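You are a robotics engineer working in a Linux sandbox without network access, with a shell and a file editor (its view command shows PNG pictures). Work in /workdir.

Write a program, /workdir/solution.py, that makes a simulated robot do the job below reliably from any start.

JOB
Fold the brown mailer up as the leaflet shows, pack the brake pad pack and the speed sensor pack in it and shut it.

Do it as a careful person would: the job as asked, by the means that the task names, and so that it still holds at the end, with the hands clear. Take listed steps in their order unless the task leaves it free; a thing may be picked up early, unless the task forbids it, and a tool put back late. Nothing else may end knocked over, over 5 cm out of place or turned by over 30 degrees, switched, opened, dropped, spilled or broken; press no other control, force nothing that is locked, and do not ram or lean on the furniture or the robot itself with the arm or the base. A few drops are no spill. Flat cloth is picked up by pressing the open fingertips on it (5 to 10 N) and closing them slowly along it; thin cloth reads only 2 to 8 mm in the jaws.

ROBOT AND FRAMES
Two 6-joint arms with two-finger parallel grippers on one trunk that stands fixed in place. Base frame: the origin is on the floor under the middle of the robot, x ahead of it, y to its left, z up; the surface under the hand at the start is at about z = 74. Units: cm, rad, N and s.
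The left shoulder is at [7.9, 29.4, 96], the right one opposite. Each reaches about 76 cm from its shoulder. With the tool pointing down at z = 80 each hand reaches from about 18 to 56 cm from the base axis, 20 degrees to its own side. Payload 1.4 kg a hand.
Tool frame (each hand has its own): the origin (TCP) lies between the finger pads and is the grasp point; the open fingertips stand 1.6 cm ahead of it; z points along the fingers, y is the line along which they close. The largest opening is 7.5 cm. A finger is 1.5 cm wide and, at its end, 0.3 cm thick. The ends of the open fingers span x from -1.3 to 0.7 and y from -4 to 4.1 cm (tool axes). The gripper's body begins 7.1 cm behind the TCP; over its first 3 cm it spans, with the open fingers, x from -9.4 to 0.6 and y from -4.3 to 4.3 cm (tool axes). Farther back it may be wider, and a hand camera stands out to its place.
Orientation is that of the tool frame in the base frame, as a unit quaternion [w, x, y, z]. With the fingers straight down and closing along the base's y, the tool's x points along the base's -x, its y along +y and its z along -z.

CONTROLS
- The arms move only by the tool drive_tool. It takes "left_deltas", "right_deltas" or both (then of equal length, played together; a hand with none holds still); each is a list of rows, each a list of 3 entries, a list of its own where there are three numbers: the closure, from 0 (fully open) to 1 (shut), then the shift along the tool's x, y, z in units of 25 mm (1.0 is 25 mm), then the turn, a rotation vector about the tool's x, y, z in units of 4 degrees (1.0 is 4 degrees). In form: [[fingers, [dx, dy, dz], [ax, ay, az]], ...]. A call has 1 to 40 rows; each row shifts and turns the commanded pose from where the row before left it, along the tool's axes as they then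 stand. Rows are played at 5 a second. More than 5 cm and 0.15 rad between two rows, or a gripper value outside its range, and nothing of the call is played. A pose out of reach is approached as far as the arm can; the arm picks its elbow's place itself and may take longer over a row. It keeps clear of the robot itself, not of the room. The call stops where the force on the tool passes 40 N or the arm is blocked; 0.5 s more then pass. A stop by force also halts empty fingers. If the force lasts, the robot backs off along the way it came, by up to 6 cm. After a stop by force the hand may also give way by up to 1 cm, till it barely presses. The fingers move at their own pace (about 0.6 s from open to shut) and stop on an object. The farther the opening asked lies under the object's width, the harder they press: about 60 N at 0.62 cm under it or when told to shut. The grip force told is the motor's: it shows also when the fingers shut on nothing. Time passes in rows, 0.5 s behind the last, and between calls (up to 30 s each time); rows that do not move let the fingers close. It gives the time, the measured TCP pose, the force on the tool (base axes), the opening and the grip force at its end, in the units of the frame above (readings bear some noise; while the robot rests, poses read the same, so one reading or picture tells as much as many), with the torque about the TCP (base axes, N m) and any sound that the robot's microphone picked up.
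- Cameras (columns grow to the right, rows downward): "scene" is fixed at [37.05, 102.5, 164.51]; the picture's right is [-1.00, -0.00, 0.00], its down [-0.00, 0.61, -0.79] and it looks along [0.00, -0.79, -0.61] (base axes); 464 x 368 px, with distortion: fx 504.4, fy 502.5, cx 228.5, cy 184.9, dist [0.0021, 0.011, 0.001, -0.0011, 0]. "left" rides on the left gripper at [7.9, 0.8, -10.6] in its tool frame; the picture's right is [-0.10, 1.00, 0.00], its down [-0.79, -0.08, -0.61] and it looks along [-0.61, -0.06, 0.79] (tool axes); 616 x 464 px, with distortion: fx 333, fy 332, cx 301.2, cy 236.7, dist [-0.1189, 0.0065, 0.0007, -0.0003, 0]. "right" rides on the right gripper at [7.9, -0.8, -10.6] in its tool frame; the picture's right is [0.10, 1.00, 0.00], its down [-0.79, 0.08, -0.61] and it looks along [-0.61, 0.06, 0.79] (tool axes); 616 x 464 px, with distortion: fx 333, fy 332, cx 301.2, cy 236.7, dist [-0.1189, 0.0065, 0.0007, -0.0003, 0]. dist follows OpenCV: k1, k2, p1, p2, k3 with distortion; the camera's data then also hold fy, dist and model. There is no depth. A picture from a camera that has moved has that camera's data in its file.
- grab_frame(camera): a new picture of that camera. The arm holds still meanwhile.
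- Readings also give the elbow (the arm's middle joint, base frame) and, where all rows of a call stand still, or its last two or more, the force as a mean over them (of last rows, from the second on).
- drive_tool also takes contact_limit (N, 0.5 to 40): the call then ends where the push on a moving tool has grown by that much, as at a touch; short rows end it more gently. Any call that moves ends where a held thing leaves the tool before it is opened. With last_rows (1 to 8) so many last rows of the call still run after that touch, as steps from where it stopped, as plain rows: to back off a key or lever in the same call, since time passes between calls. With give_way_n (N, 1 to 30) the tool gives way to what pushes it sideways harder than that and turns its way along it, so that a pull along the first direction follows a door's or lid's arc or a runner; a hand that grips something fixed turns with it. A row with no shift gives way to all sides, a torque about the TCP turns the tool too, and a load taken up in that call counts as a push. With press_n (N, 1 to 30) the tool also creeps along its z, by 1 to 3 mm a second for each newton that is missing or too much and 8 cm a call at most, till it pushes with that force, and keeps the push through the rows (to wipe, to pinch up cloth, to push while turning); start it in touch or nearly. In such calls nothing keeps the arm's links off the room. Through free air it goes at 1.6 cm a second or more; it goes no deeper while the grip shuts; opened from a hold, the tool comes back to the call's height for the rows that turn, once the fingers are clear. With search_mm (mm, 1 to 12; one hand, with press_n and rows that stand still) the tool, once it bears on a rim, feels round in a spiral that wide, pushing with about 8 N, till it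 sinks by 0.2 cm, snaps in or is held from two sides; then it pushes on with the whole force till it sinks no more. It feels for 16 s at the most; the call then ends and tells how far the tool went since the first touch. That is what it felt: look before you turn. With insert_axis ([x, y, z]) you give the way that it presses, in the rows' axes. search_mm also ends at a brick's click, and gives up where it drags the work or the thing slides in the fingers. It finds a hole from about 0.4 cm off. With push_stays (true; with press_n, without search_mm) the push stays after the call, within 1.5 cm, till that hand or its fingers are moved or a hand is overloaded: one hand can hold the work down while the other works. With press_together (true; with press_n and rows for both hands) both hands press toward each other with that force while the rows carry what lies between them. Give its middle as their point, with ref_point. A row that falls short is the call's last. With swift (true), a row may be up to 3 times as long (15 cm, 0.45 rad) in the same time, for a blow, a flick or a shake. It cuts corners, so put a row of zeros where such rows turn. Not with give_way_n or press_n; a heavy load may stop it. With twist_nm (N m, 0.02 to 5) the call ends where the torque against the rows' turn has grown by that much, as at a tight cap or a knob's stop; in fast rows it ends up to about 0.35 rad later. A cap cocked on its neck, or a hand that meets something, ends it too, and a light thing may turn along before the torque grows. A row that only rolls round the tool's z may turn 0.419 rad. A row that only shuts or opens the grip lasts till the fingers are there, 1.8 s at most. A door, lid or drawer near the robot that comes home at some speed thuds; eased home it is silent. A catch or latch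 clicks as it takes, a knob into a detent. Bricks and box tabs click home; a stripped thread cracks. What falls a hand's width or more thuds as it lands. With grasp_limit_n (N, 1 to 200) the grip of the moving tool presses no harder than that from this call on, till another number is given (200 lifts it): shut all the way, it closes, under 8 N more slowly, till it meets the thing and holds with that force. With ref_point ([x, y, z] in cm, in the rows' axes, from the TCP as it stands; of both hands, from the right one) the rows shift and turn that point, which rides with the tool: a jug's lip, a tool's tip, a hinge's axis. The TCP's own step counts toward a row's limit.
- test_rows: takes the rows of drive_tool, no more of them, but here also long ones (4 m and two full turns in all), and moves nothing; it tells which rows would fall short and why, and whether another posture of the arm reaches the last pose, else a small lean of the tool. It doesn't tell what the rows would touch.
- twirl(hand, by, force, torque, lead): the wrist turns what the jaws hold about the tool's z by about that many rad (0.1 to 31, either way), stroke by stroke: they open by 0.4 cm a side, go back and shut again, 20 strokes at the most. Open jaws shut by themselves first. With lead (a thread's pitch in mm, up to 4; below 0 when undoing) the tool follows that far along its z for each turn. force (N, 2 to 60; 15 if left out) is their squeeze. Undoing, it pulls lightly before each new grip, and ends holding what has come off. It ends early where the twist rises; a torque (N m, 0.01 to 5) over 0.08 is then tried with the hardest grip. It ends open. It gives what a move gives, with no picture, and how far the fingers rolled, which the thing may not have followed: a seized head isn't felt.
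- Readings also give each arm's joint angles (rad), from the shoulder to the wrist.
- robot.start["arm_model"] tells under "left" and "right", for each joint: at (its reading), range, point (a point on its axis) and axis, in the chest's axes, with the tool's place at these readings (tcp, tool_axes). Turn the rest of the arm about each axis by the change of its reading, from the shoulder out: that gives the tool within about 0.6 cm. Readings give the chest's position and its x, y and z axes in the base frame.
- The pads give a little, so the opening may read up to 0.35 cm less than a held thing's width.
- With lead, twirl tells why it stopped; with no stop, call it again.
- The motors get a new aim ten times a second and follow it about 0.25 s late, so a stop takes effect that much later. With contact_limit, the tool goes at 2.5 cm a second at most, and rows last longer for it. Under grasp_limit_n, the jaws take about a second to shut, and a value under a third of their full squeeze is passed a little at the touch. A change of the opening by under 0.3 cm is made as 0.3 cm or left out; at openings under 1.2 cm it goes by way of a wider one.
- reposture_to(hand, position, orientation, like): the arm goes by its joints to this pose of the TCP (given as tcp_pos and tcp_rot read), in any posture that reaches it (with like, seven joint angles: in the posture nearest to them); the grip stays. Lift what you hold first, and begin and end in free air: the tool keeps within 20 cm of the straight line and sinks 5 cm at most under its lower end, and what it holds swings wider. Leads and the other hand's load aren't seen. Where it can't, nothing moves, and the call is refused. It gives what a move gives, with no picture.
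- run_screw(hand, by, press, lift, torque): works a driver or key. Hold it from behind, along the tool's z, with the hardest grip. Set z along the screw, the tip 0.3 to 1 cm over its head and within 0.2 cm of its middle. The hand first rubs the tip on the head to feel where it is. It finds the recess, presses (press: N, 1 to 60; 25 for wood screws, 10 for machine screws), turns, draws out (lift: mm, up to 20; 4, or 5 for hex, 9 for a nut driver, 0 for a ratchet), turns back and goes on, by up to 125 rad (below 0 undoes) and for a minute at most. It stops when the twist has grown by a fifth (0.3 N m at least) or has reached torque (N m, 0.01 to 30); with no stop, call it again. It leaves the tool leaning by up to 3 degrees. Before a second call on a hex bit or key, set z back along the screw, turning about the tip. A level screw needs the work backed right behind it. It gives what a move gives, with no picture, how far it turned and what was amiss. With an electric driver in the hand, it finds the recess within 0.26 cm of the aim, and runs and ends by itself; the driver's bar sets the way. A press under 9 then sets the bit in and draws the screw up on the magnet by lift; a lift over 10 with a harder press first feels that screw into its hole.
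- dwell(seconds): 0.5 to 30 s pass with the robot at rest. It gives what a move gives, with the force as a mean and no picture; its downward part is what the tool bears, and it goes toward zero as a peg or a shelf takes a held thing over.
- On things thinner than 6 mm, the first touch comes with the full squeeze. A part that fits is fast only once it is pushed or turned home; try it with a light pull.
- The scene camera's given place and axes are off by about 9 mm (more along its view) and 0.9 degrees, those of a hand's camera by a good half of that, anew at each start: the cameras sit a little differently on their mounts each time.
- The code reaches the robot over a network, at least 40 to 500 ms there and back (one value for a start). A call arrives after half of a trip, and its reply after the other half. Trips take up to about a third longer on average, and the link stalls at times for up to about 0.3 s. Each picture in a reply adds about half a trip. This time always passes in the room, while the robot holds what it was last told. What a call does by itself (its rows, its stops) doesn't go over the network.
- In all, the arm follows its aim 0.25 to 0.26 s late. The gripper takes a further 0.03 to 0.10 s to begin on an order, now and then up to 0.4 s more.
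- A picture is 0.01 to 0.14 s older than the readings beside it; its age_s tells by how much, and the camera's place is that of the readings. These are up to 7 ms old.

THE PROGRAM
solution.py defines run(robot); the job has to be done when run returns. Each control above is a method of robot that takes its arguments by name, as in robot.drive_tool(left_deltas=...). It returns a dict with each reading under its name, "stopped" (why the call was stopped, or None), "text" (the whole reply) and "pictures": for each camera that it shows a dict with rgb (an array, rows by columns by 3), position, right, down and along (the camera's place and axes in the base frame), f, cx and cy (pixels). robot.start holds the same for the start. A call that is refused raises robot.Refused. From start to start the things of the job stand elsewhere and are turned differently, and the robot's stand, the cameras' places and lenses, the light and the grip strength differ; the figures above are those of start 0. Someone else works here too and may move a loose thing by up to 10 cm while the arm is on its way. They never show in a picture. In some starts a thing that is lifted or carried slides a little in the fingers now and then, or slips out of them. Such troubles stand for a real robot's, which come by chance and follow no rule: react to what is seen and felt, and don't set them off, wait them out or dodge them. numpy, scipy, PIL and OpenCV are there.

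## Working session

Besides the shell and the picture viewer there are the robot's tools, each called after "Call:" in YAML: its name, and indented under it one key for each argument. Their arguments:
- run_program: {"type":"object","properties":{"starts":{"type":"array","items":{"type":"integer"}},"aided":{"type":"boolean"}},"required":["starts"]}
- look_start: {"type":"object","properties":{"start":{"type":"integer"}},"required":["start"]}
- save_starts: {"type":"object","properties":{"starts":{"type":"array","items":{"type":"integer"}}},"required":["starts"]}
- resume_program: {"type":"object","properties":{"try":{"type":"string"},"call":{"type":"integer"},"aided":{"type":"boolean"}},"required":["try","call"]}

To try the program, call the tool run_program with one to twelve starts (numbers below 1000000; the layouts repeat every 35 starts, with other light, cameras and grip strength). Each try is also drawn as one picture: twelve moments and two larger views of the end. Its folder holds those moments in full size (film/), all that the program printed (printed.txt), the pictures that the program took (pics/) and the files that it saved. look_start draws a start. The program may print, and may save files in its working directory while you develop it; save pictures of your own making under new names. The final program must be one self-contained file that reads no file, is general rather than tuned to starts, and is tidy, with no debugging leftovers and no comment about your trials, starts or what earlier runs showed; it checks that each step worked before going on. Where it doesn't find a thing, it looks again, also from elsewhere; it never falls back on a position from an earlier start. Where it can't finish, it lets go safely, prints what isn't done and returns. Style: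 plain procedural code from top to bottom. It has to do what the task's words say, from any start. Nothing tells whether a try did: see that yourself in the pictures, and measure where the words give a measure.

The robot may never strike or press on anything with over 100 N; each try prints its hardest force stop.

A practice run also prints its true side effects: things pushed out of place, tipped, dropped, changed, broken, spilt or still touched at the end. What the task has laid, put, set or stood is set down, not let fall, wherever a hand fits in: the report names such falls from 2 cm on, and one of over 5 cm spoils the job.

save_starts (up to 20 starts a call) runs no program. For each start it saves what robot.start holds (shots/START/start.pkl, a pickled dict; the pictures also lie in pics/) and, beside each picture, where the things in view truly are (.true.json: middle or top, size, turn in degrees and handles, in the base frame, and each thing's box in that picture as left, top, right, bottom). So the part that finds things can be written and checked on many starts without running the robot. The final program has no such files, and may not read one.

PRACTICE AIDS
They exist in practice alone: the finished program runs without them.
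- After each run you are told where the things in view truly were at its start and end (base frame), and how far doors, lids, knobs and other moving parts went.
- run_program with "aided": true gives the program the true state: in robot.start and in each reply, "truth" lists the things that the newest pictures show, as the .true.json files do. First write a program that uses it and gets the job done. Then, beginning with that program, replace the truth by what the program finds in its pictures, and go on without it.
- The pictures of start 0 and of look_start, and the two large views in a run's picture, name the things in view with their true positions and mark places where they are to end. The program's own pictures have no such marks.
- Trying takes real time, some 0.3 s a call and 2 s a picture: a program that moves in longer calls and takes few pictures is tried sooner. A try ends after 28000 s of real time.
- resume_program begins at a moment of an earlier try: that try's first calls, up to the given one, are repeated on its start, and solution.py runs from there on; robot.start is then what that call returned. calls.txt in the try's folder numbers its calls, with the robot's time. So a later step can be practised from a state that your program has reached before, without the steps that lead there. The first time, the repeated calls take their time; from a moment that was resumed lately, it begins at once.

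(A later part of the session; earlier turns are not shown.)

```bash
cd /workdir && cat src/l_lid.py; ls runs | grep -E "start(13|26|33)$"; ls pics | head -40; ls shots
```

```text
# ---------------------------------------------------------------- the lid

PALM = 8.7
PINCHED = 132


def while_steadied(side, way, options):
    """One hand takes the front wall on one side, slides the box home and holds it down, while the other goes a way."""
    home, holder, reach = S["home"], "right" if side > 0 else "left", [dict(s, sway=0.0) for s in gripping_front(1)]
    held = over_front(S["folds"]["front"], 1, force=-12 * UP, box=home, sway=0.0)
    choices = shifted(grips([0, 1], range(-60, 61, 10), 25 * side), [(side * x, 0, 0, 0) for x in (2, 4, 6)])
    plan = choose([dict(s, box=home) for s in way], options, [held] * len(way) + reach, choices, hands=[OTHER[holder]])
    follow(plan["other"], reach)
    S["box"] = home.copy()
    go(plan["other"], [dict(held, force=held["force"] / 6, exact=0.3), held])
    follow(plan, way)
    let_go(holder, 3.5)


def at_wing(side, angle, opening, lid=0.0, push=0.0, out=0.0, **more):
    """The stop of a hand that has one fingertip on a wing's outer face and the other behind the lid."""
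    name = "wing" + MARK[side]
    x, _, z = on_panel(name, [11.6 * side, 0, 0], dict(FLAT, **{name: angle}))
    folds = {name: np.clip(angle, S["folds"][name] * (angle < 90), 172), "lid": S["folds"]["lid"] + lid}
    force = push * np.array([-side * np.sin(np.radians(angle)), -np.cos(np.radians(angle)), 0])
    return riding("lid", [x + side * out, 17.0, z - opening / 2], folds, opening=opening, force=force, grip=(name, "lid"), sway=0.03, **more)


def fold_wing(side):
    """A wing is swept round and pinched nearly flat on the lid, so that it springs back square."""
    name = "wing" + MARK[side]
    now = S["folds"][name]
    behind = [dict(at_wing(side, now - 30, 3.0, out=out, exact=0.3 * (out == 0)), grip=()) for out in (6, 0)]
    stiff = max(1 - now / 80, 0) * (1, 0.75, 1.2)[S["attempt"] % 3]
    sweep = [at_wing(side, angle, opening, stiff * lid, stiff * push, step=0.6, exact=0.25, mend=2.5) for angle, opening, lid, push in (
        (20, 3, 11, 1), (38, 3.6, 15, 1.3), (56, 4.4, 14, 1.5), (80, 5.2, 7, 2), (105, 5.2, 0, 3), (130, 4.2, 0, 3)) if angle > now + 5]
    pinch = [at_wing(side, 148, 2.2, step=0.6), at_wing(side, 161, 1.35 if now < 70 else 1.2, step=0.6, pause=3)]
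    leave = [at_wing(side, a, w, step=1) for a, w in ((140, 3.6), (110, 5.2), (85, 5.2))] + [at_wing(side, 85, 5.2, out=5)]
    leave = [dict(s, folds={name: max(s["folds"][name], 96)}) for s in leave]
    options = shifted(grips([-side, 0], [side * p for p in range(5, 71, 5)], 35 * side), [(0, 0, 0, 0), (0, -1.2, 0, 0.3)])
    while_steadied(-side, behind + sweep + pinch + leave, options)
    S["folds"][name] = 95


def crease_tuck():
    """The tuck is gripped and bent forward as far as the wrist goes."""
    def at(tuck, out=0.0, **more):
        return riding("tuck", [0, 23.9 + out, MID], {"tuck": tuck}, force=[0, (tuck - now) / 50, 0], grip=("tuck", "lid"), sway=0.03, **more)

    now = S["folds"]["tuck"]
    way = [at(now, 6, opening=4), at(now, opening=4, exact=0.2), at(now, rows=4, pause=0.2)] + [at(a) for a in np.linspace(now, 78, 5)[1:]]
    way += [dict(s, force=np.zeros(6)) for s in (at(42), at(42, opening=4, pause=0.2), at(42, 6, opening=4))]
    while_steadied(1 if S["home"][1] > 0 else -1, way, shifted(grips([0, -1], range(-60, 61, 10)), [(x, 0, 0, abs(x) / 30) for x in (-4, 0, 4)]))
    S["folds"]["tuck"] = 38


def palm_tuck():
    """The open hand comes down over the lid, and its palm presses the tuck's edge down."""
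    def at(tuck, lean, force=0.0, up=0.0, **more):
        folds, R = {"tuck": tuck, "lid": 0.0}, turn("x", lean)
        edge = on_panel("tuck", [0, 27.5, 0], dict(S["folds"], **folds))
        return stop(edge + R @ [0, 1.7, up - PALM], R, JAW, -force * R[:, 2], 0.8, folds=folds, clasp=("tuck", "lid"), sway=0.03, **more)

    now = S["folds"]["tuck"]
    way = [at(now, 32, up=PALM + 1), at(now, 20, up=4.5), at(now, 12, up=1, exact=0.3)]
    way += [at(*a) for a in ((60, 14, 2), (80, 24, 3.8), (100, 29, 4.2)) if a[0] > now]
    way += [at(119, 29, 8, pause=1), at(95, 27, 2), at(68, 20, up=0.5), at(68, 32, up=PALM + 1)]
    follow(choose(way, shifted(straddles([0, 1, 0], [0]), [(x, 0, 0, abs(x) / 30) for x in range(-8, 9, 2)])), way)
    S["folds"]["tuck"] = 63


def over_lid(name, spot, lid, tuck, lean, gape, force=0.0, **more):
    """The stop of a hand that straddles the crease between lid and tuck, with one fingertip on one of them, so far from that crease."""
    R, way = turn("x", lean), 1 if name == "tuck" else -1
    tip = on_panel(name, [0, 22.43 + way * spot, 0], dict(S["folds"], lid=lid, tuck=tuck)) + way * gape / 2 * R[:, 1]
    return stop(tip, R, gape, -force * R[:, 2], folds={"lid": lid, "tuck": tuck}, grip=("lid", "tuck"), sway=0.0, **dict(dict(step=0.8), **more))


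def swing_lid():
    """The lid and the tuck are pinched to a V and swung down until the tuck is in the box; one finger then presses the lid home."""
    now, tuck = S["folds"]["lid"], S["folds"]["tuck"]
    lid, first = max(now, 14), over_lid("tuck", 3.0, now, tuck, max(now - 3, 11), 4.6)
    way = [dict(first, tip=first["tip"] + up * first["R"][:, 2], exact=exact) for up, exact in ((4, 0), (0.6, 0.2))]
    way += [over_lid("tuck", 3.0, (now + lid) / 2, (tuck + 117) / 2, lid - 3, 4.6, 1.6), over_lid("tuck", 3.0, lid, 117, lid - 3, 4.2, 3.2, exact=0.2, mend=2),
            over_lid("tuck", 2.9, lid, PINCHED, lid - 3, 2.7, 3, step=0.4, exact=0.2, mend=2)]
    way += [over_lid("tuck", 2.9, a, PINCHED, a - 8 - a / 12, 2.7, 1, exact=0.3, mend=2) for a in (30, 44, 56, 66, 74) if a > lid + 6]
    way += [over_lid("lid", 2.0, *at, step=0.3, exact=0.25) for at in ((77, 118, 46, 2.8, 1), (78, 102, 31, 3.0, 2), (80, 100, 18, 4.5, 3))]
    way += [over_lid("lid", 2.2, *at, step=0.3) for at in ((84, 100, 11, 6.5, 5), (90, 95, 6, 6.5, 8))]
    way += [over_lid("lid", 2.2, 91, 95, 6, 6.5, 14, pause=20), over_lid("lid", 2.2, 88, 95, 6, 6.5, step=0.3)]
    way.append(dict(way[-1], tip=way[-1]["tip"] + 7 * UP, step=1.5))
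    follow(choose(way, shifted(straddles([0, 1, 0], range(-30, 31, 10)), [(x, 0, 0, abs(x) / 20) for x in (-2, 0, 2)])), way)
    S["folds"].update(lid=90, tuck=90)


def lid_gape(view):
    """The angle of the dark wedge that shows between a side wall and a lid that is not quite down."""
    def light(x, y, z):
        points = np.stack(np.broadcast_arrays(np.sign(to_mailer(view["p"])[0]) * x, y, z), -1)
        return sample(view["light"], project(view, origin + points @ B.T))

    (origin, B), y, z = box_frame(S["box"]), np.linspace(-4.2, 4.2, 9)[:, None], np.arange(5.5, 9, 0.05)
    dark = light(8.3, y, z) < (np.median(light(3, y, 6 + 0 * z)) + np.median(light(9.6, y, z - 4.5))) / 2
    return -np.degrees(np.polyfit(y[:, 0], 0.05 * dark.sum(1), 1)[0])


def lid_is_shut():
    return S["folds"]["lid"] > 76 and np.mean([lid_gape(look(hand)) for hand in HANDS]) < 0.3


def press_lid():
    """A closed hand presses the lid home."""
    def at(lid, force=0.0, up=0.0, **more):
        folds = {"lid": lid, "tuck": 100}
        return stop(on_panel("lid", [0, 20.6, -0.3], dict(S["folds"], **folds)) + up * UP, force=-force * UP, folds=folds,
                    touch=("lid", "tuck"), sway=0.0, **more)

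    now = min(S["folds"]["lid"], 80)
    way = [at(now, up=4), at(now, up=0.7, exact=0.3), at(82, 3, step=0.5), at(89, 6, step=0.3), at(91, 14, pause=20), at(88, step=0.3),
           at(now, up=4, step=0.6)]
    follow(choose(way, pokes([0, 1], (-60, -30, 0, 30, 60), (0, 15, 30), 10)), way)
    S["folds"].update(lid=90, tuck=90)
070_start13
113_start13
125_start13
128_start13
129_start13
130_start13
131_start13
132_start26
134_start13
134_start26
135_start13
135_start26
138_start33
143_start13
143_start26
143_start33
0
1
10
11
12
13
14
15
16
17
18
19
2
20
21
22
23
24
25
26
27
28
29
3
30
31
32
33
34
4
5
6
7
8
9
```

```bash
cd /workdir && cat hs2.py; cat off.py; cat src/x_dev.py; cat exp_full.py; ls runs/143_start13 runs/143_start26
```

```text
exec(open('/workdir/hs.py').read().split("def at_home")[0])
pick=eval(sys.argv[5])
M=pickle.load(open('/workdir/maps/13.pkl','rb'))
def at_home(a):
    home,lim=np.array(a[:3],float),a[3]
    S['box']=home; S['packs']={}; S['apart']=np.full(GRID.shape[:2],99.); S['right']['outmost']=-lim-.12; S['attempt']=0; out=[]
    withdraw_q={'left':[.45,.36,1.85,1.29,-1.03,1.1],'right':[1.0,-.3,1.5,1.3,0,0]}
    for h in HANDS: S[h]['q']=np.array(withdraw_q[h])
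    for k in pick:
        name,way,options,ow,oo,hands,folds=calls[k]
        S['folds']=folds; w=[st and [dict(s,box=np.r_[home,s['box'][3:]]) if 'box' in s else s for s in st] for st in (way,ow)]
        p=best_plan(w[0],options,w[1],oo,HANDS); out.append((p['score'],p['hand']) if p else (0,''))
    return a,out
if __name__=='__main__':
    X,Y,H,L=[eval(a) for a in sys.argv[1:5]]
    todo=list(itertools.product(X,Y,H,L))
    with Pool(2) as p: res=dict(p.map(at_home,todo,8))
    for j,k in enumerate(pick):
        print(calls[k][0],k,'columns: y',Y,'within: x',X)
        for h in H:
            row=' | '.join(' '.join((lambda s:'..' if s[0]<=0 else s[1][0]+'%d'%min(9,int(s[0]*10)))(res[x,y,h,L[0]][j]) for x in X) for y in Y)
            if set(row)-set('. |'): print('%5d'%h,row)
    
import glob
exec(compile(''.join(open(f).read() for f in sorted(glob.glob('/workdir/src/[a-w]_*.py'))+['/workdir/src/x_dev.py']),'all','exec'))
def play(aims,**o):
    for h,s in aims.items():
        a=S[h]; a['aim'],a['asked']=s[-1]; a['opening']=a['asked']; a['q']=S[h].get('last',a['aim']); a['lag']=np.zeros(6)
    S['reply']['t']+=.2*max(len(s) for s in aims.values())+.7
    return True
_af=against_friction
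def against_friction(hand,route):
    S[hand]['last']=route[-1][0]; return _af(hand,route)
def settle(*a,**k): pass
def wait(s): pass
def mark(*a): pass
def look(hand): return {'hand':hand}
def developed(v): return v
def track(*a,**k): return True
def sight_pack(*a,**k): return {'miss':9}
def note_pack(name,views):
    S['packs'][name]=dict(S['true'][name]); return True
_cp=carry_pack
def carry_pack(name,plan,half,goal,height):
    for h in HANDS: S[h]['squeeze']=50
    _cp(name,plan,half,goal,height)
    S['true'][name].update(at=to_room([goal[0],goal[1],goal[3]]),yaw=goal[2]+S['box'][2]); say('carried',name[:5],S['true'][name]['at'])
_pp=draw_nearer
def draw_nearer(name):
    p=S['true'][name]; _pp(name); h='left' if p['at'][1]>0 else 'right'; t=np.array([36,22*SIDE[h],TABLE])-p['at']; p['at']=p['at']+t*min(1,11/np.linalg.norm(t)); say('pulled',name[:5],p['at'])
_go=go
def go(plan,way):
    _go(plan,way)
    if way and way[-1]['opening']<1.1 and way[-1]['opening']>.8: S['clicks']=1
def layout(n):
    import json
    class R: start=pickle.load(open('/workdir/shots/%d/start.pkl'%n,'rb'))
    set_up(R); S['reply']=dict(S['reply']); S['robot']=Fake(); T={}
    for f in glob.glob('/workdir/shots/%d/pics/*.true.json'%n):
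        d=json.load(open(f))
        for t in (d if isinstance(d,list) else d.get('things',[])): T[t['name']]=t
    S['true']={k:dict(at=np.r_[T[k]['centre'][:2],TABLE],yaw=T[k]['yaw'],size=PACKS[k]) for k in PACKS}
    S['packs']=copy.deepcopy(S['true']); S['box']=np.r_[T['brown mailer']['centre'][:2],T['brown mailer']['yaw']]
    m=glob.glob('/workdir/maps/%d.pkl'%n)
    if m: S['inside'],S['apart']=pickle.load(open(m[0],'rb'))
    else: S['inside']=GRID[...,0]-22
def survey(): pass
def state(run,call):
    S.clear(); S.update(pickle.load(open(run_dir(run)+'/state_%d.pkl'%call,'rb'))); S['reply']={'t':0}; S.setdefault('fixed',{}); [S[h].setdefault('outmost',2.) for h in HANDS]; S['attempt']=0; S['verbose']=0; S.pop('only',0); S.pop('cam',0); S['robot']=Fake(); S['true']=copy.deepcopy(S['packs'])
_choose=choose
def choose(way,options,*a,**k):
    try: return _choose(way,options,*a,**k)
    except Hitch:
        if S.get('why',1):
            for h in HANDS: print(' why',h,'each',[len(rate(h,[s],options,999)) for s in way],'cum',[len(rate(h,way[:i+1],options,999)) for i in range(len(way))],'other',len(rate(OTHER[h],a[0],a[1],999)) if a and a[0] else '')
        raise
class Fake:
    n=0; start={'t':0}
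    def grab_frame(s,**k): return {}
def resume(robot,run,call): state(run,call); S['robot']=Fake()
def peek(*a,**k): return S['box'],S['folds']
def rep(*a,**k): pass
class Planned(Exception): pass
def score_of(f,n=1):
    """scores of the first n plans that f makes"""
    global dev_plan
    import copy
    got=[]; old=dev_plan; keep=copy.deepcopy({k:v for k,v in S.items() if k!='robot'}); S['why']=0
    def dev_plan(p):
        got.append(p)
        if len(got)>=n: raise Planned
    try: f()
    except (Planned,Hitch): pass
    dev_plan=old; S.pop('hold',None); S.update(keep)
    return got
def explain(hand,way,options,top=2):
    """per stop: joint room, body gap, card clearance (and which) for the best options"""
    res=[]
    for o in options:
        row=[]
        for s in in_room(dict(axes=o[0],shift=o[2] if len(o)>2 else np.zeros(3)),way):
            q,room=inverse(hand,s['tip']-TIP*s['R'][:,2],s['R'])
            row.append((q,(room-.03)/.15,(gap_to_body(hand,q)-.8-np.linalg.norm(s['force'])/8)/2.5,s))
        if min(min(r[1],r[2]) for r in row)<-1.5: continue
        cl=[clearance(*arm_balls(hand,r[0],r[3]['opening']),r[3]) for r in row]
        res.append((min(min(r[1],r[2],c) for r,c in zip(row,cl)),o,row,cl))
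    for sc,o,row,cl in sorted(res,key=lambda r:-r[0])[:top]:
        out=[]
        for k,(r,c) in enumerate(zip(row,cl)):
            if min(r[1],r[2],c)<max(sc+.3,.5):
                if c<min(r[1],r[2]):
                    C,rad=arm_balls(hand,r[0],r[3]['opening']); at=r[3]; worst=(9,)
                    for n in list(PANELS):
                        if n in at.get('grip',()) or n in at.get('touch',()) or n in at.get('clasp',()): continue
                        g=dict(gaps_to_card(to_mailer(C,at.get('box')),dict(S['folds'],**at.get('folds',{}))))[n]-rad
                        if n in SWAYING: g=g-at.get('sway',.1)*np.maximum(C[:,2]-77,0)
                        g=g/np.where(np.arange(len(rad))<FINGERS,.5,1.3); i=g.argmin()
                        worst=min(worst,(g[i],n,'fing' if i<FINGERS else 'body' if i<FINGERS+14 else 'cam' if i<FINGERS+17 else 'arm'))
                    out.append('%d:%.1f %s'%(k,c,'/'.join(worst[1:]) if worst[0]<c+.05 else 'touched/table'))
                else: out.append('%d:%s%.1f'%(k,'joint' if r[1]<r[2] else 'chest',min(r[1],r[2]))+(' q%s'%r[0][3:].round(1) if r[1]<r[2] else ''))
        print(' %s %.2f %s |'%(hand,sc,ang(o[0])),'; '.join(out))
def why(f,top=2):
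    global choose
    old=choose
    def choose(way,options,ow=None,oo=None,hands=HANDS):
        for h in hands: explain(h,way,options,top)
        if ow:
            print(' other:')
            for h in hands: explain(OTHER[h],ow,oo,1)
        raise Planned
    try: f()
    except Planned: pass
    choose=old
print=_print


import pickle, time, copy
np.set_printoptions(precision=1, suppress=True, linewidth=200)
NAMES={'front wall':'front','back wall':'back','lid':'lid','tuck flap':'tuck'}
for w,m in (('right','+'),('left','-')):
    NAMES.update({w+' front ear':'front ear'+m,w+' back ear':'back ear'+m,w+' lid wing':'wing'+m,w+' outer wall':'outer'+m,w+' wall top':'top'+m,w+' inner wall':'inner'+m})
DEV={'log':None,'adopt':False,'scene':False,'n':0}
def say(*a):
    line=' '.join(str(x) for x in ('t%.0f'%S['reply']['t'],)+a)
    if DEV['log']: DEV['log'].write(line+'\n'); DEV['log'].flush()
    else: print(line)
def dev_reply(reply):
    if DEV['log']:
        with open('trace.pkl','ab') as f: pickle.dump(dict(n=S['robot'].n,t=reply['t'],stopped=reply['stopped'],box=S['box'].copy(),**{h:dict(q=S[h]['q'].copy(),aim=S[h]['aim'].copy(),tip=to_mailer(pose_of(h)[0]),want=S[h]['force'].copy(),F=np.array(reply[h+'_wrist_force']),M=np.array(reply[h+'_ft_torque']),op=S[h]['opening'],asked=S[h]['asked'],sq=S[h]['squeeze']) for h in HANDS}),f)
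    if reply['stopped'] or 'out of reach' in reply['text']:
        say('STOP',(reply['stopped'] or '').split(';')[0][11:90],[l[-110:] for l in reply['text'].split('\n') if 'reach' in l] or '')
        if 'left the tool' not in (reply['stopped'] or ''):
            h='left' if 'left hand' in (reply['stopped'] or '') else 'right'
            say('  at',h,pose_of(h)[0],to_mailer(pose_of(h)[0]),'q',S[h]['q'],'F',np.array(reply[h+'_wrist_force']),'want',S[h]['force'][:3],(reply['stopped'] or '')[85:300])
    if reply.get('heard'): say('HEARD',reply['heard'])
def ang(R): return 'tilt%.0f az%.0f'%(np.degrees(np.arccos(np.clip(-R[2,2],-1,1))),np.degrees(np.arctan2(R[1,2],R[0,2])))
def dev_plan(p):
    o=p.get('other')
    if 'reply' in S: say('plan',p['hand'],'%.2f'%p['score'],p['shift'],ang(p['axes']),'| %s %s'%(o['shift'],ang(o['axes'])) if o and 'axes' in o else '')
def dev_travel(hand,n,m):
    if m<0: say('travel',hand,n,'%.2f'%m)
def dev_miss(h,goal,miss):
    e=np.linalg.norm(pose_of(h)[0]-goal['tip']); DEV.setdefault('miss',[]).append(e)
    if e>1.3 or S.get('misses'): say('miss',h[0],'%.2f'%e,(miss*1e3).round(),np.degrees(S[h]['q']).round())
def dev_note(*a): say(*a)
def dev_step(what): mark(what)
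def read_truth(r):
    return {t['name'].replace('brown mailer ','').replace('brown mailer','base'):t for t in r.get('truth') or []}
def rep(h,tag=''):
    o,B=box_frame(S['box']); a=S[h]
    say(tag,h[0],'tip',to_mailer(pose_of(h)[0]),'F',B.T@S['reply'][h+'_wrist_force'],'op',a['opening'],a['squeeze'])
_settle=settle
def settle(h,goal,*a,**k):
    if S.get('verbose',0)>1 and S.get('only',h)==h: say('   before settle',to_mailer(pose_of(h)[0])-to_mailer(goal['tip']))
    _settle(h,goal,*a,**k)
def dev_stop(h,goal):
    if S.get('verbose') and S.get('only',h)==h:
        rep(h,'%s'%to_mailer(goal['tip']))
        if (S['verbose']>2 or S.get('cam')) and (goal.get('touch') or goal.get('grip')): peek(cams=S.get('cam',(h,)))
class Counted:
    def __init__(s,robot,n=0): s.r=robot; s.last=robot.start; s.n=n; s.start=robot.start; s.Refused=robot.Refused
    def __getattr__(s,name):
        def call(**k):
            s.n+=1
            s.last=getattr(s.r,name)(**k)
            return s.last
        return call
def snapshot(): return copy.deepcopy({k:v for k,v in S.items() if k not in('robot','reply')})
def mark(tag):
    say('MARK',tag,'call',S['robot'].n)
    pickle.dump(snapshot(),open('state_%d.pkl'%S['robot'].n,'wb'))
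def run_dir(run):
    import glob
    return glob.glob('/workdir/runs/%s'%(run if isinstance(run,str) else '%03d_*'%run))[0]
def resume(robot,run,call):
    S.clear(); S.update(pickle.load(open(run_dir(run)+'/state_%d.pkl'%call,'rb')))
    S['robot']=Counted(robot,call); S['reply']=dict(robot.start); S.setdefault('fixed',{}); [S[h].setdefault('outmost',2.) for h in HANDS]; S['attempt']=0; S['verbose']=0; S.pop('only',0); S.pop('cam',0); DEV['log']=open('log.txt','w')
    old={h:S[h]['q'].copy() for h in HANDS}; wait(0.5)
    if max(np.abs(old[h]-S[h]['q']).max() for h in HANDS)>.015: say('REPLAY DIFFERS',[(S[h]['q']-old[h])*1e3 for h in HANDS])
def begin(robot):
    set_up(Counted(robot)); DEV['log']=open('log.txt','w')
CENTRES={'base':(0,0),'lid':(0,16.94),'tuck':(0,24.97),'back':(0,8.55),'front':(0,-8.5)}
for s_,m in ((1,'+'),(-1,'-')): CENTRES.update({n+m:(s_*x,y) for n,(x,y) in {'wing':(10.31,17.04),'front ear':(11.47,-8.42),'back ear':(11.47,8.45),'outer':(12.22,0),'top':(15.46,0),'inner':(18.57,0)}.items()})
def true_state(T,folds,box):
    folds=dict(folds); known={NAMES[n]:t['now'] for n,t in T.items() if n in NAMES}; folds.update(known)
    pts={NAMES.get(n,n):np.array(t['centre']) for n,t in T.items() if n in NAMES or n=='base'}
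    free=[n for n in folds if n not in known]; x0=np.array([folds[n] for n in free])
    if 'base' in T: box=np.r_[T['base']['centre'][:2],box[2]+wrap(T['base']['yaw']-box[2])]
    def res(x):
        o,B=box_frame(x[:3]); pl=folded(dict(folds,**dict(zip(free,x[3:]))))
        return np.concatenate([o+B@(pl[n][0]@np.r_[CENTRES[n],MID]+pl[n][1])-p for n,p in pts.items()]+[(x[3:]-x0)*.002,(x[:3]-box)*.002])
    r=least_squares(res,np.r_[box,x0]); folds.update(zip(free,r.x[3:]))
    if abs(folds['base'])<.8: folds['base']=0.
    return r.x[:3],folds,np.abs(r.fun).max()
def short(n): return n.replace('front ear','fe').replace('back ear','be')
def show(folds): return ' '.join('%s=%.0f'%(short(n),a) for n,a in folds.items() if abs(a)>1.5)
def peek(tag='',cams=('scene',),quiet=False):
    T={}
    for c in cams: T.update(read_truth(S['robot'].grab_frame(camera=c)))
    box,folds,e=true_state(T,S['folds'],S['box'])
    if not quiet: say('  TRUE',tag,box,show({n+'?'*(n!='base' and n not in [NAMES.get(k) for k in T]):a for n,a in folds.items() if tag or abs(a-S.get('shown',FLAT)[n])>1.5}))
    if not quiet: S['shown']={n:a if tag or abs(a-S.get('shown',FLAT)[n])>1.5 else S.get('shown',FLAT)[n] for n,a in folds.items()}
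    return box,folds
_view_of=view_of
def view_of(hand,picture):
    raw=dict(hand=hand,picture=dict(picture,rgb=cv2.imencode('.png',np.asarray(picture['rgb']))[1]),arms={h:{k:S[h][k] for k in('q','lag','opening')} for h in HANDS},truth=getattr(S['robot'],'last',{}).get('truth'),t=S['reply']['t'],call=S['robot'].n)
    v=_view_of(hand,picture); v['raw']=raw; return v
def cook(raw):
    for h in HANDS: S[h].update(raw['arms'][h])
    v=_view_of(raw['hand'],dict(raw['picture'],rgb=cv2.imdecode(raw['picture']['rgb'],1))); v['raw']=raw; return v
def compare(T,worked=()):
    if not T: return ''
    box,folds,e=true_state(T,S['folds'],S['box']); known=[NAMES[n] for n in T if n in NAMES]+['base']; wk=[n for k in worked or () for n in np.atleast_1d(k)]
    d=S['box']-box; d[2]=wrap(d[2])
    return 'err%s %s'%(d,' '.join('%s=%.0f/%.0f'%(short(n),S['folds'][n],folds[n]) for n in known if abs(S['folds'][n]-folds[n])>3 or n in wk and len(wk)<5))
_track=track
def track(views,worked=None,stir=1.0):
    before=snapshot(); t0=time.process_time(); ok=_track(views,worked,stir); T={}
    for v in views: T.update(read_truth(v['raw']))
    if DEV['scene']: T.update(read_truth(S['robot'].grab_frame(camera='scene')))
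    if DEV['log']:
        for k in ('inside','apart'): before.pop(k)
        pickle.dump(dict(S=before,raws=[v['raw'] for v in views],worked=worked,stir=stir,T=T),open('obs_%04d.pkl'%S['robot'].n,'wb'))
    say(' obs%d'%S['robot'].n,''.join(v['hand'][0] for v in views),'%.2f'%S['share'],'' if ok else 'LOST',S['box'],compare(T,worked) or ' '.join('%s=%.0f'%(short(n),S['folds'][n]) for k in worked or () for n in np.atleast_1d(k)),'cpu%.0f'%(time.process_time()-t0) if time.process_time()-t0>2 else '')
    return ok
_note_pack=note_pack
def note_pack(name,views):
    ok=_note_pack(name,views); T={}
    for v in views: T.update(read_truth(v['raw']))
    p=S['packs'].get(name)
    say(' pack',name[:5],(p['at'],round(p['yaw']),p['size'][2],round(p['miss'],2)) if ok else 'LOST',(T[name]['centre'],T[name]['yaw']) if name in T else '')
    return ok
def stages(first,last=99):
    try:
        for st in STAGES[first:last+1]:
            st(); say('DONE',st.__name__,show(S['folds'])); mark(st.__name__)
    except Hitch as e:
        say('GAVE UP',e); print('GAVE UP',e); hands_off()
    withdraw()
_print=print
def print(*a):
    _print(*a)
    if DEV['log']: say('!',*a)
def dev_share(s): S['share']=s
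def run(robot):
    begin(robot); stages(0); wait(10); peek('end',('left','right'))
runs/143_start13:
calls.txt
film
film.png
log.txt
pics
printed.txt
solution.py
trace.pkl

runs/143_start26:
calls.txt
film
film.png
log.txt
pics
printed.txt
solution.py
trace.pkl
```

Call:
look_start:
  start: 26

```text
t: 0.0
left_tcp_pos: [32.15, 41.16, 99.01]
left_tcp_rot: [0.005, -0.003, 1.0, 0.009]
left_wrist_force: [-0.8, -0.3, -0.2]
left_ft_torque: [0.03, -0.04, 0.03]
left_opening: 7.49
left_finger_force: 0.1
left_joint angles: [-0.344, 0.19, 0.0, 1.574, 1.361, 1.583, -0.339]
left_elbow: [12.59, 32.4, 121.91]
right_tcp_pos: [27.1, 1.43, 95.26]
right_tcp_rot: [-0.004, -0.008, 1.0, 0.012]
right_wrist_force: [0.1, -0.7, -0.1]
right_ft_torque: [0.05, 0.01, -0.01]
right_opening: 7.49
right_finger_force: 0.1
right_joint angles: [0.881, 0.513, 0.0, 1.288, 1.326, 1.55, 0.866]
right_elbow: [15.48, -18.39, 118.99]
chest position: [0.02, 0.01, 96.0]
chest axes: [[1.0, 0.0, 0.0], [0.0, 1.0, 0.0], [0.0, 0.0, 1.0]]
pictures: runs/145_start26/pics/000_scene.png, runs/145_start26/pics/000_right.png, runs/145_start26/pics/000_left.png
```

Call:
look_start:
  start: 13

```text
t: 0.0
left_tcp_pos: [32.2, 37.09, 97.62]
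left_tcp_rot: [0.002, 0.01, 1.0, 0.004]
left_wrist_force: [0.8, -0.4, -0.8]
left_ft_torque: [-0.01, -0.02, -0.03]
left_opening: 7.5
left_finger_force: 0.1
left_joint angles: [-0.222, 0.154, 0.0, 1.674, 1.309, 1.578, -0.241]
left_elbow: [11.9, 31.29, 122.11]
right_tcp_pos: [26.67, 4.37, 95.35]
right_tcp_rot: [-0.004, -0.01, 1.0, 0.01]
right_wrist_force: [1.1, 1.1, 1.5]
right_ft_torque: [0.04, 0.02, 0.01]
right_opening: 7.5
right_finger_force: 0.1
right_joint angles: [0.935, 0.611, 0.0, 1.133, 1.386, 1.553, 0.915]
right_elbow: [16.2, -16.2, 117.59]
chest position: [-0.0, 0.02, 95.98]
chest axes: [[1.0, 0.0, 0.0], [0.0, 1.0, 0.0], [0.0, 0.0, 1.0]]
pictures: runs/146_start13/pics/000_scene.png, runs/146_start13/pics/000_right.png, runs/146_start13/pics/000_left.png
```

View /workdir/runs/145_start26/pics/000_scene.png

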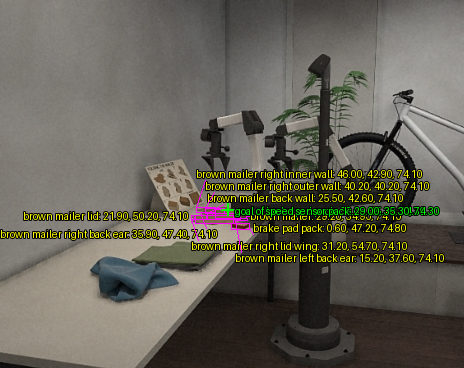

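View /workdir/runs/146_start13/pics/000_scene.png

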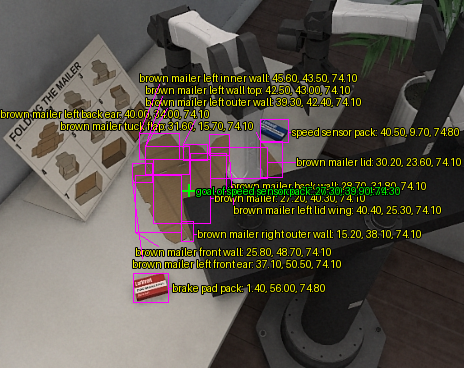

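```bash
cd /workdir && cat runs/143_start26/log.txt | head -60; cat runs/143_start13/log.txt | head -40; cat hs.py | head -40; nproc; sed -n 1,140p src/a_arm.py
```

```text
t21 ! 0.52 [0.03, 0.016, -0.004, 0.015, 0.028, 0.002] elbow [  9.7 -27.9 122.3] fore [ 31.1 -15.6 127.7] tip [ 29.3 -16.5 101.6] [-2.3, 5.4, 0.7] [-0.27, -0.63, 0.23]
t40 ! 0.49 [0.039, -0.021, 0.003, 0.015, 0.043, -0.006] elbow [ 19.  -23.1 119.1] fore [ 40.5 -11.6 112.7] tip [ 36.7 -12.8  86.8] [-7.4, 5.2, 3.8] [-0.26, -0.46, 0.08]
t58 ! 0.54 [0.046, -0.025, 0.024, -0.024, 0.009, -0.008] elbow [ 24.  -19.3 114.4] fore [ 45.3  -6.7 109.6] tip [42.2 -8.7 83.6] [-14.5, -2.3, -1.3] [0.14, -0.06, -0.02]
t76 ! 0.63 [0.064, -0.01, -0.01, -0.007, -0.016, 0.014] elbow [ 25.7 -15.5 110. ] fore [ 46.   -0.6 110.6] tip [42.9 -2.6 84.5] [-13.4, -3.0, -0.9] [-0.01, -0.17, 0.09]
t96 ! 0.51 [0.061, 0.04, -0.095, 0.046, 0.006, -0.008] elbow [ 29.7 -16.7 103.9] fore [ 51.4  -4.5 108. ] tip [47.8 -6.8 81.9] [-8.5, 2.7, 0.4] [0.07, -0.03, -0.02]
t116 ! 0.53 [0.037, 0.04, -0.002, 0.009, -0.014, 0.016] elbow [ 28.6 -16.8 106.6] fore [ 50.3  -4.2 103.8] tip [63.6  3.9 82.4] [-2.2, 4.3, -3.4] [-0.12, -0.06, -0.02]
t15 ! 0.70 [0.046, 0.002, 0.001, 0.001, 0.051, 0.02] elbow [  9.  -27.5 122.3] fore [ 27.9 -11.7 127.9] tip [ 26.5 -12.2 101.8] [-6.4, 7.2, 1.4] [-0.44, -0.75, 0.51]
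t29 ! 0.58 [0.046, -0.023, 0.003, -0.018, 0.042, -0.005] elbow [ 18.3 -22.  119.2] fore [ 38.8  -8.7 112.7] tip [36.  -9.8 86.7] [-9.0, 4.2, 1.7] [-0.63, -0.33, 0.1]
t39 ! 0.81 [0.04, -0.032, 0.03, -0.025, 0.009, -0.002] elbow [ 20.3 -14.9 114.5] fore [ 37.4   3.  109.8] tip [35.1  0.2 83.7] [-12.2, -7.5, -1.0] [0.14, -0.03, -0.01]
t51 ! 0.72 [0.034, -0.01, -0.009, -0.002, -0.012, 0.014] elbow [ 24.3 -13.8 110. ] fore [ 43.2   2.9 110.6] tip [40.1  0.6 84.5] [-7.5, -3.6, -0.1] [0.0, -0.04, 0.09]
t62 STOP row 1 (right hand): the force on the tool passed its limit at 40 N (the reading 
t62   at right [44.7  3.3 79.1] [-155.3    3.3    5.1] q [ 0.7  1.3  0.5  1.2 -0.   0. ] F [12.3 10.5 -1.8] want [0. 0. 0.] adings are from after the stop); the commanded pose is now the measured one
t62 ! 0.72 [0.027, 0.028, 0.025, -0.177, 0.007, 0.001] elbow [ 26.4 -12.2 104.2] fore [ 45.4   4.3 105.6] tip [44.7  3.3 79.1] [12.3, 10.5, -1.8] [-0.04, 0.06, 0.0]
t75 ! 0.69 [0.039, -0.044, 0.049, -0.038, -0.005, 0.012] elbow [ 25.5 -14.  108.6] fore [ 44.9   2.  106.6] tip [57.8 13.4 86.7] [-7.1, -2.2, -3.6] [-0.04, -0.12, -0.05]
exec(open('/workdir/off.py').read())
import sys,inspect,itertools
from multiprocessing import Pool
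def say(*a): pass
calls=[]
def choose(way,options,other_way=None,other_options=None,hands=HANDS):
    names=[f.function for f in inspect.stack()]; name=[n for n in names if n in('overbend_front','fold_ear','raise_side','roll_side','crease_tuck','palm_tuck','fold_wing','swing_lid')]
    if name: calls.append((name[0],way,options,other_way,other_options,hands,dict(S['folds'])))
    return _choose(way,options,other_way,other_options,hands)
_bp=best_plan
def while_held(way,options,side,_w=while_held):
    release(); return _w(way,options,side)
layout(0)
for st in STAGES[:-1]: st()
swing_lid()
def at_home(a):
    home,lim=np.array(a[:3],float),a[3]
    S['box']=home; S['packs']={}; S['apart']=np.full(GRID.shape[:2],99.); S['right']['outmost']=-lim-.12; S['attempt']=0; out=[]
    withdraw_q={'left':[.45,.36,1.85,1.29,-1.03,1.1],'right':[1.0,-.3,1.5,1.3,0,0]}
    for h in HANDS: S[h]['q']=np.array(withdraw_q[h])
    for name,way,options,ow,oo,hands,folds in calls:
        S['folds']=folds; w=[st and [dict(s,box=np.r_[home,s['box'][3:]]) if 'box' in s else s for s in st] for st in (way,ow)]
        p=best_plan(w[0],options,w[1],oo,hands); out.append(p['score'] if p else 0)
    return a,out
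if __name__=='__main__':
    print([c[0] for c in calls])
    todo=list(itertools.product(*[eval(a) for a in sys.argv[1:5]]))
    with Pool(2) as p:
        for a,out in p.imap(at_home,todo): print(a,''.join('.' if s<=0 else '%d'%min(9,int(s*10)) for s in out),flush=True)
2
"""Folds a mailer from its flat blank, lays two packs in it and shuts it.

The mailer is a model of hinged panels. Its pose and its crease angles are fitted to the hand cameras' pictures,
together with the arms' own errors. A step is a way of fingertip stops in the mailer's frame (origin in the middle
of the base, y toward the lid); the hands stand so that they keep clear, and the step is repeated until the pictures
show that it is done. Lengths are in cm, forces in N, creases and headings in degrees, joints in rad.
"""

import re

import cv2
import numpy as np
from scipy.optimize import least_squares
from scipy.spatial.transform import Rotation

TABLE = 74.0
HANDS = ("left", "right")
SIDE = {"left": 1, "right": -1}
OTHER = {"left": "right", "right": "left"}
DOWN = np.diag([-1.0, 1.0, -1.0])
TIP = 1.6
JAW = 7.5
BACKLASH = np.array([3.2, 1.5, 0.5, 3.3, 3.3, 4.5]) * 1e-3
DRAG_UP = np.array([6.0, 23.0, 13.0, 22.0, 19.0, 19.0]) * 1e-3
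DRAG_DOWN = np.array([6.0, 29.0, 20.0, 24.0, 20.0, 19.0]) * 1e-3
STIFFNESS = np.array([80.0, 80.0, 80.0, 10.0, 10.0, 10.0])
# An arm's errors: joint offsets, camera shift and turn, sag of four joints, shoulder shift and turn.
ERROR_MEAN = np.r_[np.zeros(12), 0.008, 0.009, 0.011, -0.005, 0, 0, 0, 0, -0.008, 0]
ERROR_SPREAD = np.r_[0.012, 0.02, 0.02, 0.035, 0.035, 0.04, [0.5] * 3, [0.008] * 3, [0.006] * 4, 0.6, 0.4, 0.25, [0.006] * 3]

S = {}


class Hitch(Exception):
    """A step could not be done this time."""


# ---------------------------------------------------------------- geometry

def turn(axis, degrees):
    return Rotation.from_euler(axis, degrees, degrees=True).as_matrix()


def spin(vector):
    return cv2.Rodrigues(np.asarray(vector, float))[0]


def unspin(R):
    return Rotation.from_matrix(R).as_rotvec()


def unit(v):
    v = np.asarray(v, float)
    return v / np.linalg.norm(v)


def frame(z, x):
    z = unit(z)
    x = unit(np.asarray(x, float) - z * np.dot(x, z))
    return np.c_[x, np.cross(z, x), z]


def wrap(degrees):
    return (degrees + 180.0) % 360.0 - 180.0


# ---------------------------------------------------------------- the arms

def about(axis, angle):
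    """The turn about one of the three axes, for any number of angles."""
    R = np.zeros(np.shape(angle) + (3, 3))
    a, b = (axis + 1) % 3, (axis + 2) % 3
    R[..., axis, axis] = 1
    R[..., a, a] = R[..., b, b] = np.cos(angle)
    R[..., b, a] = np.sin(angle)
    R[..., a, b] = -R[..., b, a]
    return R


def links(hand, q):
    """The shoulder, the elbow, the forearm's end and the wrist, for any number of postures."""
    slopes = np.stack([0 * q[..., 0] + np.pi / 2, q[..., 1], q[..., 1] + q[..., 2] - 0.2402, q[..., 1:4].sum(-1)])
    lengths = np.array([2, 26.4, 25.22, 7.4]).reshape((4,) + (1,) * (q.ndim - 1))
    out, up = np.cumsum(lengths * np.sin(slopes), 0), np.cumsum(lengths * np.cos(slopes), 0)
    return np.stack([6 + out * np.cos(q[..., 0]), 30 * SIDE[hand] + out * np.sin(q[..., 0]), 96 + up], -1)


def forward(hand, q):
    """The TCP's pose at the given joint angles, as the robot reckons it."""
    R = about(2, q[..., 0]) @ about(1, q[..., 1:4].sum(-1) - np.pi) @ about(0, q[..., 4]) @ about(2, q[..., 5]) @ DOWN
    return links(hand, q)[3] + 16.63 * R[..., 2] + 4.4 * R[..., 0], R


def inverse(hand, p, R):
    """The joint angles for poses, and the room that is left to the nearest limit (below 0: out of reach)."""
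    w = p - 16.63 * R[..., 2] - 4.4 * R[..., 0] - [6, 30 * SIDE[hand], 96]
    yaw = np.arctan2(w[..., 1], w[..., 0])
    M = about(2, -yaw) @ R @ DOWN
    pitch, roll = np.arctan2(M[..., 0, 2], M[..., 2, 2]), np.arctan2(M[..., 1, 0], M[..., 1, 1])
    lean = -np.arcsin(np.clip(M[..., 1, 2], -1, 1))
    out, up = np.hypot(w[..., 0], w[..., 1]) - 2 + 7.4 * np.sin(pitch), w[..., 2] + 7.4 * np.cos(pitch)
    span = np.hypot(out, up)
    bend = np.arccos(np.clip((span ** 2 - 26.4 ** 2 - 25.22 ** 2) / (2 * 26.4 * 25.22), -1, 1))
    shoulder = np.arctan2(out, up) - np.arctan2(25.22 * np.sin(bend), 26.4 + 25.22 * np.cos(bend))
    elbow = bend + 0.2402
    q = np.stack([yaw, shoulder, elbow, pitch - shoulder - elbow + np.pi, lean, roll], -1)
    return q, np.min([(51.62 - span) / 10, 1.536 - abs(q[..., 3]), 1.536 - abs(lean), 2.06 - abs(roll), 3.05 - elbow], 0)


def deflection(q, errors):
    """How far the links stand from what the motors read: offsets, and sag under their own weight."""
    q = q.T
    pitch = q[1] + q[2] + q[3] - np.pi
    wrist = -np.sin(pitch) * (7.4 + 5.6 * np.cos(q[4]))
    elbow = wrist + 50.4 * np.sin(q[1] + q[2] - 0.2402)
    shoulder = elbow + 92.4 * np.sin(q[1])
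    load = np.array([0 * pitch, shoulder / 100, elbow / 50, wrist / 10, np.sin(q[4]) * np.cos(pitch), 0 * pitch]).T
    return errors[:6] + np.r_[0, errors[12:16], 0] * load


def true_pose(hand, q, lag=0.0, errors=None):
    errors = S[hand]["errors"] if errors is None else errors
    p, R = forward(hand, q + deflection(q, errors) - BACKLASH * lag)
    foot, lean = np.array([6, 30 * SIDE[hand], 92.0]), spin(errors[19:22])
    return foot + lean @ (p - foot) + errors[16:19], lean @ R


def joints_for(hand, p, R):
    """The motor angles that truly bring the TCP to any number of poses, and the room left to the limits."""
    errors = S[hand]["errors"]
    foot, lean = np.array([6, 30 * SIDE[hand], 92.0]), spin(errors[19:22])
    q, room = inverse(hand, foot + (p - errors[16:19] - foot) @ lean, lean.T @ R)
    q = q - deflection(q - deflection(q, errors), errors)
    return q, np.minimum(room, ([1.536, 1.536, 2.06] - abs(q[..., 3:])).min(-1))


def effort(hand, q, force):
    """How far the motors have to aim beyond any number of postures for the fingertips to push with a force and a torque."""
    if not np.any(force):
        return 0 * q
```

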